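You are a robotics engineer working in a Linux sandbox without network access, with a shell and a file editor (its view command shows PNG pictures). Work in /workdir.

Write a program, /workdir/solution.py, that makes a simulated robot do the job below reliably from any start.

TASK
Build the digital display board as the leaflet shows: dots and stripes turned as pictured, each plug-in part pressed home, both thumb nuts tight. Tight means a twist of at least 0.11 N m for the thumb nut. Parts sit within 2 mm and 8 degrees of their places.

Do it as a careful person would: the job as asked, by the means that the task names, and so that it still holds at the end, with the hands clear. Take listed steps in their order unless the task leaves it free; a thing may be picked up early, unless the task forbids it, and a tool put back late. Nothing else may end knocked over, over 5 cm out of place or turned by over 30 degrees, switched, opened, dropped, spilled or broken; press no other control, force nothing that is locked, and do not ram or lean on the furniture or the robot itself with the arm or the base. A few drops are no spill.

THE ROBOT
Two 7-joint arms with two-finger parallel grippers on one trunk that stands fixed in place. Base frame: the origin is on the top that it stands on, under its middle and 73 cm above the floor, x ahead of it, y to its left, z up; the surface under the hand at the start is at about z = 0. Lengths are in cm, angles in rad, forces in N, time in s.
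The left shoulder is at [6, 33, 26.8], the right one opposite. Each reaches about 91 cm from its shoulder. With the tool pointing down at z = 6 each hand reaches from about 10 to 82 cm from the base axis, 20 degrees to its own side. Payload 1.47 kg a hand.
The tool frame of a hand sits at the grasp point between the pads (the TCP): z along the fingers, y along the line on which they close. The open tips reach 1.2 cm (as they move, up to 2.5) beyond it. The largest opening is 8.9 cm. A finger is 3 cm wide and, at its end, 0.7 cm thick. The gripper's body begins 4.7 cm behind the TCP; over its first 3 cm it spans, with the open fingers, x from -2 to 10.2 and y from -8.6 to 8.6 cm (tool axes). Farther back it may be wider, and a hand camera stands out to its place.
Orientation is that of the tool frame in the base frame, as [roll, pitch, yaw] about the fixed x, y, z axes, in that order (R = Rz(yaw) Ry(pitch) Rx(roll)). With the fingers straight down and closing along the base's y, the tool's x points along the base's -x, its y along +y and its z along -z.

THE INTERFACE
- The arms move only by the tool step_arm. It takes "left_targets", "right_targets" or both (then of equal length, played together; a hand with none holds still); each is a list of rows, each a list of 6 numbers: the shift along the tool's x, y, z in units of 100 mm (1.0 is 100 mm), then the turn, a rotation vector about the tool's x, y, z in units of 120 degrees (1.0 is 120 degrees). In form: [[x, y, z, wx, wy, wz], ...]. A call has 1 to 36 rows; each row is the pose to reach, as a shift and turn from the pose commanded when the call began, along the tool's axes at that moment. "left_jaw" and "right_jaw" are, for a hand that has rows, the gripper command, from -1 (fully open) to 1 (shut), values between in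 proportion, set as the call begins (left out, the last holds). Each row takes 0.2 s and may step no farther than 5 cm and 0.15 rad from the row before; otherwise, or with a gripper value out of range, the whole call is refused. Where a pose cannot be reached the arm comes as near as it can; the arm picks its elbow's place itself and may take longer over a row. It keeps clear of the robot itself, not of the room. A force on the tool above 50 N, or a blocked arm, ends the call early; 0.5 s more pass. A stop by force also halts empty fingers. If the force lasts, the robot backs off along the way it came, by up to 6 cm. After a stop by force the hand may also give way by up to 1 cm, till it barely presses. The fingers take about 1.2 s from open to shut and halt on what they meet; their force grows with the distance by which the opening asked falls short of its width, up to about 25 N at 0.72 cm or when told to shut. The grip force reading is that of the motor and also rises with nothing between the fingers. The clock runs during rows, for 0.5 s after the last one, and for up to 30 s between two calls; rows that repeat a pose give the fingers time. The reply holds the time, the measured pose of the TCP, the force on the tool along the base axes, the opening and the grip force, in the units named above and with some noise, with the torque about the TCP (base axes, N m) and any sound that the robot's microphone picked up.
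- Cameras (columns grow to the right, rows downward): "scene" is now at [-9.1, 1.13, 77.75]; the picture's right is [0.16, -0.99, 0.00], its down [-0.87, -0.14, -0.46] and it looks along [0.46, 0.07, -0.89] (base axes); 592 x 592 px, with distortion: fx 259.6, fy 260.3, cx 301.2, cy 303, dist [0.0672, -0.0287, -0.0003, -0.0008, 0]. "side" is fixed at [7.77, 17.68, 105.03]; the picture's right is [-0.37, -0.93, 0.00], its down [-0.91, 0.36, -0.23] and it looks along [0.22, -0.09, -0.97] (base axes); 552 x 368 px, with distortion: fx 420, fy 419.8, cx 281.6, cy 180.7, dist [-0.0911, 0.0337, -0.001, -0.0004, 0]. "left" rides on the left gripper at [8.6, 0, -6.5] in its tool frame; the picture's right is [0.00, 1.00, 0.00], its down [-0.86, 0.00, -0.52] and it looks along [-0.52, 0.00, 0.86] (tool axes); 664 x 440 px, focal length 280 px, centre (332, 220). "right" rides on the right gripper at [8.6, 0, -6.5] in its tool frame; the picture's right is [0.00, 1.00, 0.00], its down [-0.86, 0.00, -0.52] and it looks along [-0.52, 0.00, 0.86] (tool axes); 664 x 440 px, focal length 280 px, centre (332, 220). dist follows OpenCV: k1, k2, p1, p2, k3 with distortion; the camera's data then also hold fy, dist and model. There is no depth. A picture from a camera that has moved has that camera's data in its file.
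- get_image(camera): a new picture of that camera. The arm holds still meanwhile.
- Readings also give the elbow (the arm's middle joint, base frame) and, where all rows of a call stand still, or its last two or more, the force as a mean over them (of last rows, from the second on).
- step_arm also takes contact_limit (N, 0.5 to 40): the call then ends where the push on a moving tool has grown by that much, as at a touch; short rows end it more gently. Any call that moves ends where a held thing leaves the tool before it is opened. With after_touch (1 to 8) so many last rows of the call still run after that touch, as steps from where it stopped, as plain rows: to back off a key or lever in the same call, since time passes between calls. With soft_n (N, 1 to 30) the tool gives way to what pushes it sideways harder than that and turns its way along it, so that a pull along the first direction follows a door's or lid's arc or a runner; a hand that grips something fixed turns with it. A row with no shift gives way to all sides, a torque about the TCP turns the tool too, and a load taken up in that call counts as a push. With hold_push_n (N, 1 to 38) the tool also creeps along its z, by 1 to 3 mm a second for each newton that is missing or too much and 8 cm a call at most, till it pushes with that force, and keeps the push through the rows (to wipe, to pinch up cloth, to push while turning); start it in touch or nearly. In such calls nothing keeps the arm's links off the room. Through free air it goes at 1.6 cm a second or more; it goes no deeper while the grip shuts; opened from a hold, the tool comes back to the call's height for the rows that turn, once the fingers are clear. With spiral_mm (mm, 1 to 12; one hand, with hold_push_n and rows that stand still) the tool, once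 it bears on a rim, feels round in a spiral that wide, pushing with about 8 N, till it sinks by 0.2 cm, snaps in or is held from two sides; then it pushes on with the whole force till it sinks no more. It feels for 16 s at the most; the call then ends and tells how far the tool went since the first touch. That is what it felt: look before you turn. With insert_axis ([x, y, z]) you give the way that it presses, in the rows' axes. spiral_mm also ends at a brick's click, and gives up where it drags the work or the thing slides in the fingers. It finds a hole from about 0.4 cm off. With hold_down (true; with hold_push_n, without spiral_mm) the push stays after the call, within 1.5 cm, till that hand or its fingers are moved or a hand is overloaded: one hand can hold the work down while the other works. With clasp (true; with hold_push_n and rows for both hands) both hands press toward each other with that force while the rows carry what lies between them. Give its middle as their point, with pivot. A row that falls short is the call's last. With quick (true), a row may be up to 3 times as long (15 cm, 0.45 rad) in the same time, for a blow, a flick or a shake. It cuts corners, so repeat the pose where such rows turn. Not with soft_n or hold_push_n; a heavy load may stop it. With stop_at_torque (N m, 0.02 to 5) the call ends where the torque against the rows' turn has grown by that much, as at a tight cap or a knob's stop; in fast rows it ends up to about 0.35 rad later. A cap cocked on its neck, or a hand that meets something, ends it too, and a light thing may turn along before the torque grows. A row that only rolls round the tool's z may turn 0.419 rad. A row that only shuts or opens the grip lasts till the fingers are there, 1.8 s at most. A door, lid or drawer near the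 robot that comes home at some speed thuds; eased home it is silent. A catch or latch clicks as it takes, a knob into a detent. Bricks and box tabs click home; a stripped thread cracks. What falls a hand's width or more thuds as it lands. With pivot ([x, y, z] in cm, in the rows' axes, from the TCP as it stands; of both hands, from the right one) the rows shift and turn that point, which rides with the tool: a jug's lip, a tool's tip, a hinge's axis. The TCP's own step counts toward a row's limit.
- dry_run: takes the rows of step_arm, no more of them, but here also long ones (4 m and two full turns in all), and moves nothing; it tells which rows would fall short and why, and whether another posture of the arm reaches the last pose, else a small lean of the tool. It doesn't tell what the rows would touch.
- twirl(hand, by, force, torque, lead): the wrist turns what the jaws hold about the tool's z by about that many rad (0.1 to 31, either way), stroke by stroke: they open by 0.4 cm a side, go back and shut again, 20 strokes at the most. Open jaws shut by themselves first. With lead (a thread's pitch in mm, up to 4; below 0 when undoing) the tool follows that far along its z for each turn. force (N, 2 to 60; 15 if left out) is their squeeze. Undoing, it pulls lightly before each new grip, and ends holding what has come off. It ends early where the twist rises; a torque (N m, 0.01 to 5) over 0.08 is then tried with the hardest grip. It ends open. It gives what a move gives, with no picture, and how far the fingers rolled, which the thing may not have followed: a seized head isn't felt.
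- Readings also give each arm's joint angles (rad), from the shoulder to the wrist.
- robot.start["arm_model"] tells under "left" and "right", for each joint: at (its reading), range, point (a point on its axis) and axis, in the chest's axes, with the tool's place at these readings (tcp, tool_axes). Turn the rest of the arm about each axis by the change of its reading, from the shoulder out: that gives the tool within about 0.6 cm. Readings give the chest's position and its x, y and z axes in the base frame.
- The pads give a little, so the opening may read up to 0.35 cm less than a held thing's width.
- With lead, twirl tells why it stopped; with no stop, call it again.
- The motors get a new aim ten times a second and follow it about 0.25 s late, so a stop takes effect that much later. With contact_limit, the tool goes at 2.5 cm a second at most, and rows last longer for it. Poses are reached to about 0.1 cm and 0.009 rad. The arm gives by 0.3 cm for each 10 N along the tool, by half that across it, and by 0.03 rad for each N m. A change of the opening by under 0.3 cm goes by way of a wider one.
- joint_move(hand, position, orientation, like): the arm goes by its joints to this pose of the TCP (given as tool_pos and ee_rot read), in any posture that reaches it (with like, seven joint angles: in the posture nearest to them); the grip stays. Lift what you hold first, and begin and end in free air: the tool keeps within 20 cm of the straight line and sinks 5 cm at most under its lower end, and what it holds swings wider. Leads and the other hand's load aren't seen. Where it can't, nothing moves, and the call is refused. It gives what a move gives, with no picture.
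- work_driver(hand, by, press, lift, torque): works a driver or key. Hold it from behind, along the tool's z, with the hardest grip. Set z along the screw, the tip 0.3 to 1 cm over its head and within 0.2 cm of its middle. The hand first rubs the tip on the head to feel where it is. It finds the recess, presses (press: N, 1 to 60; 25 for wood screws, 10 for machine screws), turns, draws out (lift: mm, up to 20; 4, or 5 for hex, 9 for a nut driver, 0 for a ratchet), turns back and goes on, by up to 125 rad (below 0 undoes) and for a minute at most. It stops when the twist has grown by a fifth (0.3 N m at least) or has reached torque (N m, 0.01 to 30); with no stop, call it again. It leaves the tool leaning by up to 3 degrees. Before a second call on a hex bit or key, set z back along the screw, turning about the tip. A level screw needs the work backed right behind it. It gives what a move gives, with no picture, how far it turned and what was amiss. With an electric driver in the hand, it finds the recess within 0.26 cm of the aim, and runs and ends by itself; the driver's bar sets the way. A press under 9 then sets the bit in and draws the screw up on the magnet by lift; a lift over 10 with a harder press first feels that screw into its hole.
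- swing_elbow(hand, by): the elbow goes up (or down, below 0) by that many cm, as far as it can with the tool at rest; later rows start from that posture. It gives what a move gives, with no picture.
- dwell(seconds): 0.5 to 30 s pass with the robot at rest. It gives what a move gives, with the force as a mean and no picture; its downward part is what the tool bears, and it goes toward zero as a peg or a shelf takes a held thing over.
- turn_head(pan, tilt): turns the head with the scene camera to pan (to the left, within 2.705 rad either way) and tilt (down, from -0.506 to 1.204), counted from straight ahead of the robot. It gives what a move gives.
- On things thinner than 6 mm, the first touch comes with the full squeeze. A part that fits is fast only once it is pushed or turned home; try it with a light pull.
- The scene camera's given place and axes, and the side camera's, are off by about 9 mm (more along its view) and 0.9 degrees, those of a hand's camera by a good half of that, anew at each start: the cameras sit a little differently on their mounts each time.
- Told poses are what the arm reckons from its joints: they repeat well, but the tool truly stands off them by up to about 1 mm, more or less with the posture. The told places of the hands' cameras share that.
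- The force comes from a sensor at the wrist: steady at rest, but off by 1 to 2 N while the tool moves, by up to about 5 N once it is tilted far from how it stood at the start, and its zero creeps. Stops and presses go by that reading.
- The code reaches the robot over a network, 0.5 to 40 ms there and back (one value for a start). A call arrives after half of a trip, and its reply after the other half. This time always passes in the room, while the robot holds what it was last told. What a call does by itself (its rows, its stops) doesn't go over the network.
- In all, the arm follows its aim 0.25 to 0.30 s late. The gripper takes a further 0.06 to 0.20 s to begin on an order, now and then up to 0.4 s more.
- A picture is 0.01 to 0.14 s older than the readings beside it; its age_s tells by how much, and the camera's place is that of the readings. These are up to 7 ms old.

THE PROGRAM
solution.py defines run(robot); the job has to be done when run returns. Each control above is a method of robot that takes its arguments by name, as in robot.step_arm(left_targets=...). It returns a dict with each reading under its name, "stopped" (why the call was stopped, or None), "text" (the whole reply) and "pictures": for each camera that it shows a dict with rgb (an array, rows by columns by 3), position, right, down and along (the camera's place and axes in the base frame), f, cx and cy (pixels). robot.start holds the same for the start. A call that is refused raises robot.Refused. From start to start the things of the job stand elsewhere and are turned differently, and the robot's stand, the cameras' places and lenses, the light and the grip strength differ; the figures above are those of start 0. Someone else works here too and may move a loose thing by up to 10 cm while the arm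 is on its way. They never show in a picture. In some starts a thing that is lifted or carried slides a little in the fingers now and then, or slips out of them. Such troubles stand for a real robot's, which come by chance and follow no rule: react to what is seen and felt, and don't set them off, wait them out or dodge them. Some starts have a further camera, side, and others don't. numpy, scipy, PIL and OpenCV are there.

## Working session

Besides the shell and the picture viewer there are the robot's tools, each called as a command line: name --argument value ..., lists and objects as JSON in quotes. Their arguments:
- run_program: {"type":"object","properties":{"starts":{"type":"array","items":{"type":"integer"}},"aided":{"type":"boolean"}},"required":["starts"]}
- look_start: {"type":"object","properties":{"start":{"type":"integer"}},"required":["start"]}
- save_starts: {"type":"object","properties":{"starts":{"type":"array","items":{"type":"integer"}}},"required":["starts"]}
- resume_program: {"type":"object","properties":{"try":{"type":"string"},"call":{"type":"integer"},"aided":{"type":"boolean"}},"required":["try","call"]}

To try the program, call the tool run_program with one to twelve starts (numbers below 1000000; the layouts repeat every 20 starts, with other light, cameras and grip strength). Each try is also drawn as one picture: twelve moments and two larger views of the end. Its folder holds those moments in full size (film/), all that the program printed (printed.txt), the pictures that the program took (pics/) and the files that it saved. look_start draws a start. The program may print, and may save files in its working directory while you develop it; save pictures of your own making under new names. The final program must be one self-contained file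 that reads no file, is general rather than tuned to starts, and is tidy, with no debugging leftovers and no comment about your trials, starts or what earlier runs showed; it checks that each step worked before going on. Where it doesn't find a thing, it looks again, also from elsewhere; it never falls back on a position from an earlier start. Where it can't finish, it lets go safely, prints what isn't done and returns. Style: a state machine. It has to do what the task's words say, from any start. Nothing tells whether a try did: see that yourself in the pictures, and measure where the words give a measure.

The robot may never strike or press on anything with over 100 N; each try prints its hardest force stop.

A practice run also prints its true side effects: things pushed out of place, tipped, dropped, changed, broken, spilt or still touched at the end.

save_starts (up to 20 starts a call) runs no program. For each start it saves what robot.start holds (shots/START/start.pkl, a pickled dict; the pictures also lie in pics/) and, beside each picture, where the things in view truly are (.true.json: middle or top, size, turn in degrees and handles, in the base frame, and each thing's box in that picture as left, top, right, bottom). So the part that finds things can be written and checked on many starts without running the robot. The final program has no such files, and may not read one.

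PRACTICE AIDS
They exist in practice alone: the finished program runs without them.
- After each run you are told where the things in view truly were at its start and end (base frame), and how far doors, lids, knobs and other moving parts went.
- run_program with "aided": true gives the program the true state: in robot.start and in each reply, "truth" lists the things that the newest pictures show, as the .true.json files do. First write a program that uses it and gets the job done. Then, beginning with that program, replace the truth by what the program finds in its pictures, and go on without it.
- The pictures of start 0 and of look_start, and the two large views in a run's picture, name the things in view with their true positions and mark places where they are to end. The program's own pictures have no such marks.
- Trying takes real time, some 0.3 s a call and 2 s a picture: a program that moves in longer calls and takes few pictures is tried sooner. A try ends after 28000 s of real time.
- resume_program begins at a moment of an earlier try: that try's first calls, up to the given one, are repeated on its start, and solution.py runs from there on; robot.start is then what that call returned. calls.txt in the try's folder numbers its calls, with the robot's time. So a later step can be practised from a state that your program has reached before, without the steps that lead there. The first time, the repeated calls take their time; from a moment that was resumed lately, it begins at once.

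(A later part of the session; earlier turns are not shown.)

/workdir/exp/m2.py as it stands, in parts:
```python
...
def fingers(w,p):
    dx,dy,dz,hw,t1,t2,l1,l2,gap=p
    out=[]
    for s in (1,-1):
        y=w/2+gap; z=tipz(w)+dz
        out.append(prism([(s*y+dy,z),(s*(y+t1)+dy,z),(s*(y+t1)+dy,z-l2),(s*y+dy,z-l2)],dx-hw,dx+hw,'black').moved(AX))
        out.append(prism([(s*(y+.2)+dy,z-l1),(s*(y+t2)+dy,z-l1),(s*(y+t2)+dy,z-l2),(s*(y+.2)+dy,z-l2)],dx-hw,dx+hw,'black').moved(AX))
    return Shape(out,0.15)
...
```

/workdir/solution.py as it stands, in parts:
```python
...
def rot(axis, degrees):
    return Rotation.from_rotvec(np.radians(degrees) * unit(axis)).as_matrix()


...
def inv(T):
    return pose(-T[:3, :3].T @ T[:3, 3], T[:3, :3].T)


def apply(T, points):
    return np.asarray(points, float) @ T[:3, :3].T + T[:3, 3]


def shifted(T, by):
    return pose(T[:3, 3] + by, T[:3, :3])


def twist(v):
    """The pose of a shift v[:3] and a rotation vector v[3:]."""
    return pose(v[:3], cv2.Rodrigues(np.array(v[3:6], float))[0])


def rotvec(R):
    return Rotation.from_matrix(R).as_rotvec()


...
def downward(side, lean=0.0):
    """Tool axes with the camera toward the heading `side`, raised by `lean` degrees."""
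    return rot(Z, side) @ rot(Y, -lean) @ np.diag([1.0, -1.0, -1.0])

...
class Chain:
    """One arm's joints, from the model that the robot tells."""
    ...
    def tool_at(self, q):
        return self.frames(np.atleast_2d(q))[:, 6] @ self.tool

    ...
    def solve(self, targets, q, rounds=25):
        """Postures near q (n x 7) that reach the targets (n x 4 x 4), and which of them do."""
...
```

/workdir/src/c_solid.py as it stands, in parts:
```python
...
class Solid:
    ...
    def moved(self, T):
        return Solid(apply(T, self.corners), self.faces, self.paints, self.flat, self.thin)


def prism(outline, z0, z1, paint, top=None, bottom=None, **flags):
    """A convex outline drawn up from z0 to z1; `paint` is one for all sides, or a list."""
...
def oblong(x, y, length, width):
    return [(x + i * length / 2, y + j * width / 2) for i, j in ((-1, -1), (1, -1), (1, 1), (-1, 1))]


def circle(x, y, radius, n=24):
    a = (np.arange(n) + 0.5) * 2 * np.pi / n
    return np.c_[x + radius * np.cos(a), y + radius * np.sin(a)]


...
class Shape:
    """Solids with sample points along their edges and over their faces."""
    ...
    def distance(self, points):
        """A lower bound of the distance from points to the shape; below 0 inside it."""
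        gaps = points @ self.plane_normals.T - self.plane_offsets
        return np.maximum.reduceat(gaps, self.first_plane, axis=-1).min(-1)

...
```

```bash
cd /workdir; cat > src/g_arm.py <<'E'

# ----------------------------------------------------------------------------
# Moving the arms
# ----------------------------------------------------------------------------

CRUISE_HEIGHT = 9.0
ROOM_MARGIN = 1.2
FULL_OPENING = 8.89


class Trouble(Exception):
    """A step did not work; the state machine decides how to go on."""


def between(a, b, shift_step, turn_step, long_way=False):
    """Poses from a (left out) to b, evenly spaced. The turn about the vertical may go the long way round."""
    turn = b[:3, :3] @ a[:3, :3].T
    spin = np.arctan2(turn[1, 0] - turn[0, 1], turn[0, 0] + turn[1, 1])
    tip = rotvec(rot(Z, -np.degrees(spin)) @ turn)
    if long_way:
        spin -= np.copysign(2 * np.pi, spin)
    shift = b[:3, 3] - a[:3, 3]
    n = int(max(np.linalg.norm(shift) / shift_step, np.hypot(spin, np.linalg.norm(tip)) / turn_step)) + 1
    return [pose(a[:3, 3] + t * shift, rot(Z, np.degrees(t * spin)) @ twist(np.r_[0, 0, 0, t * tip])[:3, :3] @ a[:3, :3])
            for t in np.arange(1, n + 1) / n]


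def through(poses, shift_step=3.5, turn_step=0.135):
    return [T for a, b in zip(poses, poses[1:]) for T in between(a, b, shift_step, turn_step)]


def at_cruise(T):
    """The pose T, raised till the whole hand is above the things on the table."""
    lowest = (apply(T, HAND_BALLS[:, :3])[:, 2] - HAND_BALLS[:, 3]).min()
    return shifted(T, max(0.0, CRUISE_HEIGHT - lowest) * Z)


class Arm:
    def __init__(self, rig, name):
        self.rig, self.name = rig, name
        self.chain = Chain(rig.reading["arm_model"][name], np.array(rig.reading["chest position"]))
        self.camera = Camera(rig.reading["pictures"][name], self.pose)

    def _read(self, key):
        return np.array(self.rig.reading[f"{self.name}_{key}"], float)

    pose = property(lambda self: pose(self._read("tool_pos"), Rotation.from_euler("xyz", self._read("ee_rot")).as_matrix()))
    joints = property(lambda self: self._read("joint angles"))
    opening = property(lambda self: float(self._read("opening")))
    force = property(lambda self: self._read("ft_force"))
    torque = property(lambda self: self._read("ft_torque"))
    other = property(lambda self: self.rig.arms["right" if self.name == "left" else "left"])

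    def look(self):
        picture = self.rig.robot.get_image(camera=self.name)["pictures"][self.name]
        return View(picture, self.camera, self.opening)

    # -- plain moves

    def follow(self, poses, width=None, rest=0, **options):
        """Go through the poses, one to a row. Tells why the robot stopped, if it did."""
        poses = list(poses) + [poses[-1]] * rest
        if width is not None:
            options[f"{self.name}_jaw"] = float(np.clip(1 - 2 * width / FULL_OPENING, -1, 1))
        start = self.pose
        while poses:
            rows = []
            for T in poses[:36]:
                step = inv(start) @ T
                turn = rotvec(step[:3, :3])
                if rows and np.linalg.norm(turn) > 2.9:
                    break
                rows.append([float(v) for v in np.r_[step[:3, 3] / 10, turn / np.radians(120)]])
            stopped = self.rig.call("step_arm", **{f"{self.name}_targets": rows}, **options)["stopped"]
            if stopped:
                return stopped
            start, poses = poses[len(rows) - 1], poses[len(rows):]
        return None

    def glide(self, *poses, step=3.5, **options):
        return self.follow(through([self.pose, *poses], step), **options)

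    def stay(self, rows=1, **options):
        return self.follow([self.pose] * rows, **options)

    def settle(self, target, within=0.02):
        """Correct the pose till it reads as the target."""
        for _ in range(4):
            miss = inv(self.pose) @ target
            if np.linalg.norm(miss[:3, 3]) < within and np.linalg.norm(rotvec(miss[:3, :3])) < 0.004:
                break
            self.glide(target, rest=1)

    # -- moves that keep clear of the room

    def spheres(self, q):
        centres, radii = self.chain.spheres(q)
        tools = self.chain.tool_at(q)
        hand = np.einsum("nab,kb->nka", tools[:, :3, :3], HAND_BALLS[:, :3]) + tools[:, None, :3, 3]
        return np.concatenate([centres, hand], 1), np.r_[radii, HAND_BALLS[:, 3]]

    def clearance(self, q, alone=False):
        """The least gap, at each posture, to the room, the arm's own upper part and the other arm."""
        centres, radii = self.spheres(q)
        gap = (self.rig.room.distance(centres[:, 2:]) - radii[2:]).min(1)
        gap = np.minimum(gap, (centres[:, 2:-HAND_TIPS, 2] - radii[2:-HAND_TIPS]).min(1))
        hand = len(radii) - len(HAND_BALLS) - 4
        own = np.linalg.norm(centres[:, hand:, None] - centres[:, None, :5], axis=-1) - radii[hand:, None] - radii[:5]
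        gap = np.minimum(gap, own.min((1, 2)) + 1.5)
        if not alone:
            others, other_radii = self.other.spheres(self.other.joints)
            apart = np.linalg.norm(centres[:, :, None] - others[0], axis=-1) - radii[:, None] - other_radii
            gap = np.minimum(gap, apart.min((1, 2)))
        return gap

    def track(self, q, poses):
        """The postures (n x rows x 7) that the arm takes along the poses from the postures q, and which get through."""
        q = np.atleast_2d(q)
        path, good = [], np.ones(len(q), bool)
        for T in poses:
            after, reached = self.chain.solve(np.tile(T, (len(q), 1, 1)), q, rounds=8)
            good &= reached & (self.chain.slack(after) > 0.02) & (np.abs(after - q).max(1) < 0.8)
            path.append(after)
            q = after
            if not good.any():
                break
        return np.stack(path, 1), good

    def strain(self, q, poses, alone=False):
        """How awkward it is to go through the poses from each of the postures q; infinite where it can't be done."""
        path, good = self.track(q, poses)
        if not good.any():
            return np.full(len(good), np.inf)
        gap = self.clearance(path.reshape(-1, 7), alone).reshape(len(path), -1).min(1)
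        slack = self.chain.slack(path).min(1)
        cost = (np.abs(path[:, -1, 2]) + 0.5 * np.abs(path[:, -1, 4]) + np.maximum(0, 5 - gap)
                + 8 * np.maximum(0, 0.2 - slack))
        return np.where(good & (gap > ROOM_MARGIN), cost, np.inf)

    def best_postures(self, poses, alone=False):
        """Postures above the first pose from which all the poses are reached, the easiest first, and their strain."""
        top = at_cruise(poses[0])
        q = self.chain.postures(poses[0])
        if len(q):
            path, good = self.track(q, through([poses[0], top]))
            q = path[good, -1]
        if not len(q):
            return q, np.zeros(0)
        cost = self.strain(q, [top] + through([top, *poses]), alone)
        order = [i for i in np.argsort(cost) if np.isfinite(cost[i])]
        return q[order], cost[order]

    def reach_cost(self, *poses):
        cost = self.best_postures(poses, alone=True)[1]
        return cost[0] if len(cost) else np.inf

    def _safe(self, path):
        """Whether a path of postures keeps its distance, or at least comes no closer than it starts."""
        gap = self.clearance(np.vstack([self.joints, path]))
        return gap.min() > min(ROOM_MARGIN, gap[0] - 0.15)

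    def _go(self, poses, **options):
        stopped = self.follow(poses, **options)
        if stopped or np.linalg.norm(self.pose[:3, 3] - poses[-1][:3, 3]) > 0.6:
            raise Trouble(f"the {self.name} arm did not get through: {stopped or 'it fell short'}")

    def rise(self):
        top = at_cruise(self.pose)
        if top[2, 3] > self.pose[2, 3] + 0.3:
            self._go(through([self.pose, top]))

    def travel(self, target, then=(), width=None, low=None):
        """Go to the target, in a posture from which the poses `then` can be reached.

        `low` tells whether a row of poses clears the things on the table; without it the hand goes over the top.
        """
        postures, costs = self.best_postures([target, *then])
        here, top = self.pose, at_cruise(target)
        routes = [through([here, at_cruise(here)]) + between(at_cruise(here), top, 3.5, 0.135, way) + through([top, target])
                  for way in (False, True)]
        if low and low(through([here, target], 0.7, 0.07)):
            routes.insert(0, through([here, target]))
        for route in routes:
            path, good = self.track(self.joints, route)
            if good[0] and self._safe(path[0]):
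                cost = self.strain(path[:, -1], [target] + through([target, *then]))[0]
                if cost < (costs[0] + 1.2 if len(costs) else np.inf):
                    return self._go(route, width=width, rest=1)
        if not len(postures):
            raise Trouble(f"the {self.name} arm can't reach {target[:3, 3].round(1)}")
        self.rise()
        if not any(self._swing(q) for q in postures[:4]):
            raise Trouble(f"the {self.name} arm finds no free way to {target[:3, 3].round(1)}")
        return self._go(through([self.pose, target]), width=width, rest=1)

    def _swing(self, goal):
        """Change to a posture by the joints, straight or by way of a raised one."""
        start = self.joints
        middle = (start + goal) / 2
        raised = middle - [0, 0.3, 0, 0.1, 0, 0, 0]
        ahead = np.r_[self.chain.postures(pose(self.chain.shoulder + [30, -0.15 * self.chain.shoulder[1], -3], downward(0)))[0, :6], middle[6]]
        for stops in ([goal], [raised, goal], [ahead, goal]):
            path = np.vstack([np.linspace(a, b, 30) for a, b in zip([start] + stops, stops)])
            centres, radii = self.spheres(path)
            if self._safe(path) and (centres[:, :, 2] - radii).min() > CRUISE_HEIGHT - 2.5:
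                try:
                    for q in stops:
                        self._joint_move(q)
                    return True
                except self.rig.robot.Refused:
                    start = self.joints
        return False

    def _joint_move(self, q):
        T = self.chain.tool_at(q)[0]
        reply = self.rig.call("joint_move", hand=self.name, position=T[:3, 3].tolist(), like=q.tolist(),
                              orientation=Rotation.from_matrix(T[:3, :3]).as_euler("xyz").tolist())
        if reply["stopped"]:
            raise Trouble(f"the {self.name} arm was stopped: {reply['stopped']}")


class Rig:
    """The robot with its latest readings, and the room as far as it is known."""

    def __init__(self, robot):
        self.robot, self.reading = robot, robot.start
        self.room = None
        self.arms = {name: Arm(self, name) for name in ("left", "right")}

    def call(self, control, **arguments):
        self.reading = getattr(self.robot, control)(**arguments)
        return self.reading
E
cat > src/d_models.py <<'E'

# ----------------------------------------------------------------------------
# What the things look like
# ----------------------------------------------------------------------------

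PAINTS = ["black", "white", "red", "green", "blue", "metal", "wood", "pink", "brown", "orange", "yellow", "brass",
          "slot", "navy", "glass", "grey"]

# Spheres round the hand in the tool frame (x, y, z, radius); the last HAND_TIPS are the fingers.
HAND_BALLS = np.array([[0, 0, -13, 5], [0, 2.5, -8.5, 4], [0, -2.5, -8.5, 4], [0, 6, -5, 2.6], [0, -6, -5, 2.6],
                       [8.9, 0, -6.8, 2.3], [6, 0, -10, 2.3], [0, 2.5, -2, 2.2], [0, -2.5, -2, 2.2], [0, 0, 0.8, 1.7]])
HAND_TIPS = 3


def room_shape(board, leaflet):
    """Walls, leaflet, camera mast and arm columns, from the board's place and the middle of the leaflet's foot."""
    wedge = prism([(0, 0), (22, 0), (22, 34), (20, 34)], -22, 22, "white").moved(leaflet @ pose(R=rot(X, 90)))
    return Shape([
        prism(oblong(0, board[1] + 61.5 + 50, 400, 100), -80, 200, "white"),
        prism(oblong(board[0] + 39 + 50, 0, 100, 400), -80, 200, "white"),
        wedge,
        prism(circle(0, 0, 5, 8), 0, 12, "grey"),
        prism(oblong(-1.5, 0, 20, 5.5), 8, 12, "black"),
        prism(circle(0, 0, 2.7, 8), 0, 75, "black").moved(pose([-1.5, 0, 11], rot(Y, -11))),
        *[prism(circle(6, y, 5, 12), 0, 20, "white") for y in (33, -33)],
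    ])
E
cat > src/e_view.py <<'E'

# ----------------------------------------------------------------------------
# Pictures
# ----------------------------------------------------------------------------


def told_pose(picture):
    axes = np.array([picture["right"], picture["down"], picture["along"]], float).T
    return pose(picture["position"], Rotation.from_matrix(axes).as_matrix())


class Camera:
    """A hand camera: where the robot says it is mounted, and how far off that it truly sits."""

    def __init__(self, picture, tool):
        self.told_mount = inv(tool) @ told_pose(picture)
        self.error = np.eye(4)


class View:
    def __init__(self, picture, camera, opening):
        self.rgb = np.asarray(picture["rgb"])
        self.camera, self.opening = camera, opening
        self.told = told_pose(picture)
E
cat > exp/log.py <<'E'

import pickle as _pickle
class Logged:
    """dev only: prints every call, keeps the data of every picture"""
    def __init__(s,robot):
        s._r=robot; s.start=robot.start; s.Refused=robot.Refused; s.meta=[]; s.last=robot.start; s.tag=''; s.n=0; s.t0=time.time()
    def __getattr__(s,name):
        def f(**kw):
            try: r=getattr(s._r,name)(**kw)
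            except s.Refused as e:
                print('   REFUSED',name,e); raise
            s.n+=1
            if name=='get_image':
                c=kw['camera']; p=dict(r['pictures'][c]); p.pop('rgb'); L=s.last
                s.meta.append(dict(p,cam=c,tag=s.tag,call=s.n,T={k:pose(L[k+'_tool_pos'],Rotation.from_euler('xyz',L[k+'_ee_rot']).as_matrix()) for k in ('left','right')},w={k:L[k+'_opening'] for k in ('left','right')},truth=r.get('truth')))
                _pickle.dump(s.meta,open('meta.pkl','wb')); print(f'   #{s.n} pic {len(s.meta)-1} {c} {s.tag}')
            elif 't' in r:
                s.last=r; h=kw.get('hand') or ('left' if 'left_targets' in kw else 'right' if 'right_targets' in kw else s.__dict__.get('h','right')); s.h=h
                extra=[l for l in r['text'].split('\n') if not l.startswith(('t:','left_','right_','chest','head','left joints','right joints','hardest'))]
                o={k:(round(v,2) if isinstance(v,float) else v) for k,v in kw.items() if not k.endswith('targets') and k not in ('hand','position','orientation','like')}
                print(f"   #{s.n} {r['t']:.1f} {name[:5]} {h[0]} {len(kw.get(h+'_targets',[]))} {o or ''} p={r[h+'_tool_pos']} F={r[h+'_ft_force']} w={r[h+'_opening']} g={r[h+'_gripper_force']}",r['stopped'] or '',' | '.join(x for x in extra if x!=r['stopped']))
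            return r
        return f
E
cat > exp/e2.py <<'E'
def aim(point,side,lean,dist,off=0):
    """tool pose whose camera sees point at distance dist, off degrees from the axis away from the fingers"""
    R=downward(side,lean); ray=R@rot(Y,off)@np.array([-.5177,0,.8555])
    return pose(np.array(point)-dist*ray-R@[8.6,0,-6.4],R)
def run(robot):
    robot=Logged(robot); rig=Rig(robot); rig.room=room_shape([33.1,2.25],pose([52,10,0]))
    L,R=rig.arms['left'],rig.arms['right']
    def look(a,T,tag,low=None):
        robot.tag=tag
        try: a.travel(T,low=low); a.look()
        except Trouble as e: print('TROUBLE',tag,e)
    yes=lambda p:True
    L.travel(pose([30,39,24],downward(10)))
    rig.room=room_shape([33.1,2.25],pose([56,10,0]))
    look(R,pose([56.5,-2,12.5],downward(180,-25)),'leaflet')
    look(R,pose([57,8,13],downward(180,-25)),'leaflet',yes)
    R.glide(pose([50,0,25],downward(180,-25)))
    R.glide(pose([64,-6,29],downward(180,-25))); robot.tag='leaflet'; R.look()
    R.glide(pose([50,0,25],downward(180,-25)))
    rig.room=room_shape([33.1,2.25],pose([52,10,0]))
    def views(a,p,tag,sides,leans=(0,),h=3.0):
        first=True
        for s in sides:
            for l in leans:
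                Rm=downward(s,l); T=pose(np.array([p[0],p[1],h+1.2+(1.5 if l<0 else 0)])-(2.0 if l>=0 else 0.0)*downward(s)[:,0],Rm)
                look(a,T,tag,None if first else yes); first=False
    views(R,[45.2,5.3],'buzzer',[180,135],(-28,),1.0)
    views(R,[45.7,-14.6],'red',[180,90],(0,-25),2.0)
    views(R,[19.5,-11],'nut',[20,90],(0,-25),2.0)
    views(R,[28.8,2.1],'clips',[180,135,90],(0,),4.0)
    views(R,[36.4,-5.7],'stud',[-90,0],(0,-20),4.0)
    views(R,[29.8,-26],'rack',[90,0],(0,-20),3.5)
    look(R,pose([30,-42,24],downward(-15)),'park')
    views(L,[46.2,40.4],'colon',[-150,-90,-30],(0,),2.0)
    views(L,[46.2,40.4],'colon',[-30],(-28,),1.0)
    views(L,[31.7,37.8],'relay',[-120,-60,0],(0,),3.0)
    views(L,[25.1,36.6],'blue',[-60,0,60],(0,),3.0)
    look(L,pose([38,26,11],downward(-120,20)),'foam')
    look(L,pose([32,24,8],downward(-90,0)),'foam',yes)
    look(L,pose([32,26,8],downward(-20,0)),'foam',yes)
    views(L,[22.3,16.5],'digit',[-20,30],(-28,),1.5)
    views(L,[19.3,21.4],'chip',[0,-60],(-28,),1.5)
    # the fingers seen by the other hand
    L.travel(pose([30,12,22],downward(-90,-50)),width=0) if False else None
    L.travel(pose([30,9,14],downward(90,-30)),width=8.89)
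    for side in (-90,-45,0,45):
        R.travel(pose([30,-6,10],downward(side)),width=2.0); robot.tag='hand'; L.look()
E
cat > mk.sh <<'E'
#!/bin/bash
cat src/[a-z]_*.py exp/log.py "$@" > solution.py
E
./mk.sh exp/e2.py
```

```text
(no output)
```

run_program --starts '[0]' --aided true

```text
start 0: the program ran to its end; ended at 152 s after 104 calls; force stops 0; side effects: none; picture: runs/004_start0/film.png
truly, at the start (base frame, cm): coin cell middle [29.8, -28.6, 2.0], turned -90.0 degrees; red window pane middle [38.8, -23.3, 2.1], turned -90.0 degrees; digit module middle [40.1, 38.7, 0.7], turned 132.0 degrees; digit module middle [30.6, 32.3, 1.8], turned 131.0 degrees; digit module middle [31.3, 44.1, 0.7], turned 129.0 degrees; digit module middle [22.3, 16.5, 0.7], turned 103.0 degrees; colon module middle [46.2, 40.4, 0.7], turned 153.0 degrees; long chip middle [19.3, 21.4, 0.5], turned -153.0 degrees; short chip middle [44.6, 12.4, 0.5], turned 86.0 degrees; blue capacitor middle [25.1, 36.6, 0.7], turned -178.0 degrees; brown capacitor middle [23.9, 9.3, 0.5], turned 118.0 degrees; orange relay middle [31.7, 37.8, 1.0], turned 57.0 degrees; buzzer module middle [45.2, 5.3, 0.8], turned -37.0 degrees; white fuse middle [29.7, -23.7, 2.0], turned -90.0 degrees; red button cap middle [45.7, -14.6, 0.5], turned 132.0 degrees; yellow button cap middle [58.3, -21.4, 0.5], turned 74.0 degrees
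truly, at the end (base frame, cm): coin cell middle [29.8, -28.6, 2.0], turned -90.0 degrees; white spacer middle [18.3, 11.7, 0.9], turned -7.0 degrees; white spacer middle [11.2, -3.2, 0.9], turned -91.0 degrees; red window pane middle [37.3, -21.0, 2.1], turned -104.0 degrees; digit module middle [40.1, 38.7, 0.7], turned 132.0 degrees; digit module middle [30.6, 32.3, 1.8], turned 131.0 degrees; digit module middle [31.3, 44.1, 0.7], turned 129.0 degrees; digit module middle [22.3, 16.5, 0.7], turned 103.0 degrees; colon module middle [46.2, 40.4, 0.7], turned 153.0 degrees; long chip middle [19.3, 21.4, 0.5], turned -153.0 degrees; short chip middle [44.6, 12.4, 0.5], turned 86.0 degrees; blue capacitor middle [25.1, 36.6, 0.7], turned -178.0 degrees; brown capacitor middle [23.9, 9.3, 0.5], turned 118.0 degrees; orange relay middle [31.7, 37.8, 1.0], turned 57.0 degrees; buzzer module middle [45.2, 5.3, 0.8], turned -37.0 degrees; white fuse middle [29.7, -23.7, 2.0], turned -90.0 degrees
1, -0.2] w=8.88 g=0.0  
   #64 pic 27 left colon
TROUBLE colon the left arm can't reach [46.2 40.4  3.7]
   #65 92.8 step_ l 19  p=[32.75, 39.53, 4.22] F=[0.0, -0.1, 0.1] w=8.88 g=0.0  
   #66 pic 28 left relay
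   #67 95.2 step_ l 9  p=[30.71, 39.48, 4.16] F=[0.0, -0.1, -0.4] w=8.88 g=0.1  
   #68 pic 29 left relay
   #69 97.7 step_ l 9  p=[29.72, 37.85, 4.19] F=[-0.2, 0.0, -0.1] w=8.88 g=0.1  
   #70 pic 30 left relay
   #71 99.0 step_ l 3  p=[29.64, 37.9, 11.49] F=[-0.1, -0.5, -0.4] w=8.88 g=0.1  
   #72 102.8 joint l 0  p=[24.06, 38.31, 11.44] F=[0.1, 0.0, 0.0] w=8.88 g=0.1  
   #73 104.2 step_ l 4  p=[24.14, 38.4, 4.24] F=[-0.3, -0.1, 0.1] w=8.88 g=0.0  
   #74 pic 31 left blue
   #75 107.0 step_ l 9  p=[23.12, 36.58, 4.22] F=[-0.2, -0.1, -0.1] w=8.88 g=0.0  
   #76 pic 32 left blue
   #77 109.4 step_ l 9  p=[24.01, 34.87, 4.21] F=[0.0, 0.0, -0.1] w=8.88 g=0.0  
   #78 pic 33 left blue
   #79 110.7 step_ l 3  p=[24.02, 34.89, 11.54] F=[0.1, 0.2, -0.2] w=8.88 g=0.0  
   #80 117.3 joint l 0  p=[38.0, 26.01, 11.41] F=[0.0, -0.1, -0.1] w=8.88 g=0.0  
   #81 118.3 step_ l 2  p=[38.0, 26.05, 11.03] F=[-0.1, -0.2, -0.3] w=8.88 g=0.1  
   #82 pic 34 left foam
   #83 120.1 step_ l 6  p=[32.0, 23.99, 8.07] F=[0.1, -0.1, -0.2] w=8.88 g=0.1  
   #84 pic 35 left foam
   #85 123.0 step_ l 11  p=[32.0, 25.92, 7.94] F=[-0.1, -0.2, -0.1] w=8.88 g=0.1  
   #86 pic 36 left foam
   #87 125.7 step_ l 10  p=[22.31, 16.48, 4.23] F=[-0.3, 0.0, 0.0] w=8.88 g=0.0  
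   #88 pic 37 left digit
   #89 127.9 step_ l 8  p=[22.29, 16.56, 4.19] F=[0.0, -0.1, -0.2] w=8.88 g=0.1  
   #90 pic 38 left digit
   #91 130.8 step_ l 11  p=[19.37, 21.36, 4.1] F=[-0.3, -0.1, -0.3] w=8.88 g=0.0  
   #92 pic 39 left chip
   #93 133.3 step_ l 9  p=[19.3, 21.41, 4.24] F=[-0.1, 0.0, 0.0] w=8.88 g=0.0  
   #94 pic 40 left chip
   #95 138.9 step_ l 25 {'left_jaw': -1.0} p=[29.89, 9.06, 14.06] F=[-0.2, -0.1, 0.0] w=8.88 g=0.1  
   #96 142.6 joint r 0  p=[30.01, -5.91, 11.47] F=[0.1, 0.5, -0.2] w=8.88 g=0.0  
   #97 144.1 step_ r 2 {'right_jaw': 0.55} p=[29.97, -6.11, 10.04] F=[0.1, 0.6, -0.7] w=1.96 g=0.1  
   #98 pic 41 left hand
   #99 146.6 step_ r 9 {'right_jaw': 0.55} p=[30.05, -5.98, 9.96] F=[-0.3, 0.2, -0.4] w=1.96 g=0.1  
   #100 pic 42 left hand
   #101 149.1 step_ r 9 {'right_jaw': 0.55} p=[29.98, -5.98, 9.99] F=[-0.2, 0.6, -0.6] w=1.96 g=0.0  
   #102 pic 43 left hand
   #103 151.5 step_ r 9 {'right_jaw': 0.55} p=[29.99, -6.03, 10.04] F=[-0.1, 0.7, -0.3] w=1.96 g=0.0  
   #104 pic 44 left hand
```

```bash
cd /workdir && ls -la . src exp runs && cat mk.sh && wc -l src/*.py
```

```text
.:
total 92
drwxr-xr-x  9 agent agent  4096 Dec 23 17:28 .
drwxr-xr-x 22 root  root   4096 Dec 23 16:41 ..
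-rw-r--r--  1 agent agent   461 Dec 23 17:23 dev.py
drwxr-xr-x  2 agent agent  4096 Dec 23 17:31 exp
-rwxr-xr-x  1 agent agent    61 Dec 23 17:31 mk.sh
-rw-r--r--  1 agent agent  1423 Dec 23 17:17 ortho.py
drwxr-xr-x  2 agent agent  4096 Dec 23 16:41 pics
drwxr-xr-x  5 agent agent  4096 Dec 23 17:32 runs
drwxr-xr-x 22 agent agent  4096 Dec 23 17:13 shots
-rw-r--r--  1 agent agent  1161 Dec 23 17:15 show.py
-rw-r--r--  1 agent agent 29826 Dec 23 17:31 solution.py
drwxr-xr-x  2 agent agent  4096 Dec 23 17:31 src
drwxr-xr-x  3 agent agent  4096 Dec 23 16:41 start0
-rw-r--r--  1 agent agent   642 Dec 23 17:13 truth.py
drwxr-xr-x  2 agent agent  4096 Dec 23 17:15 v

exp:
total 72
drwxr-xr-x 2 agent agent 4096 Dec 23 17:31 .
drwxr-xr-x 9 agent agent 4096 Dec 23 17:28 ..
-rw-r--r-- 1 agent agent 3565 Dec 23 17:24 ba0.pkl
-rw-r--r-- 1 agent agent 3386 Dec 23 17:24 ba0.py
-rw-r--r-- 1 agent agent  818 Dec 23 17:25 col0.py
-rw-r--r-- 1 agent agent 2699 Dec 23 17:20 e1.py
-rw-r--r-- 1 agent agent 2499 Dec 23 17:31 e2.py
-rw-r--r-- 1 agent agent 1020 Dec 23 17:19 kin0.py
-rw-r--r-- 1 agent agent 1029 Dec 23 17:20 kin1.py
-rw-r--r-- 1 agent agent  756 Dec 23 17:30 kin2.py
-rw-r--r-- 1 agent agent 2339 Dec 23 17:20 lib0.py
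-rw-r--r-- 1 agent agent 1747 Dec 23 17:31 log.py
-rw-r--r-- 1 agent agent 2284 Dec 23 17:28 m1.py
-rw-r--r-- 1 agent agent 1887 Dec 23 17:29 m2.py
-rw-r--r-- 1 agent agent 4373 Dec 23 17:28 meas.py
-rw-r--r-- 1 agent agent 1114 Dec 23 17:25 or1.py
-rw-r--r-- 1 agent agent  701 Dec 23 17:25 or2.py

runs:
total 20
drwxr-xr-x 5 agent agent 4096 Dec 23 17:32 .
drwxr-xr-x 9 agent agent 4096 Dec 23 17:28 ..
drwxr-xr-x 4 agent agent 4096 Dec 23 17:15 002_start0
drwxr-xr-x 4 agent agent 4096 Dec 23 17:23 003_start0
drwxr-xr-x 4 agent agent 4096 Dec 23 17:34 004_start0

src:
total 48
drwxr-xr-x 2 agent agent  4096 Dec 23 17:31 .
drwxr-xr-x 9 agent agent  4096 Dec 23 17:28 ..
-rw-r--r-- 1 agent agent  1650 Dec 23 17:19 a_geom.py
-rw-r--r-- 1 agent agent  4580 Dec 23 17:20 b_kin.py
-rw-r--r-- 1 agent agent  6322 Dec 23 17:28 c_solid.py
-rw-r--r-- 1 agent agent  1420 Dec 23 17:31 d_models.py
-rw-r--r-- 1 agent agent   799 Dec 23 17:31 e_view.py
-rw-r--r-- 1 agent agent 10809 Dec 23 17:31 g_arm.py
#!/bin/bash
cat src/[a-z]_*.py exp/log.py "$@" > solution.py
   68 src/a_geom.py
   88 src/b_kin.py
  134 src/c_solid.py
   26 src/d_models.py
   24 src/e_view.py
  232 src/g_arm.py
  572 total
```

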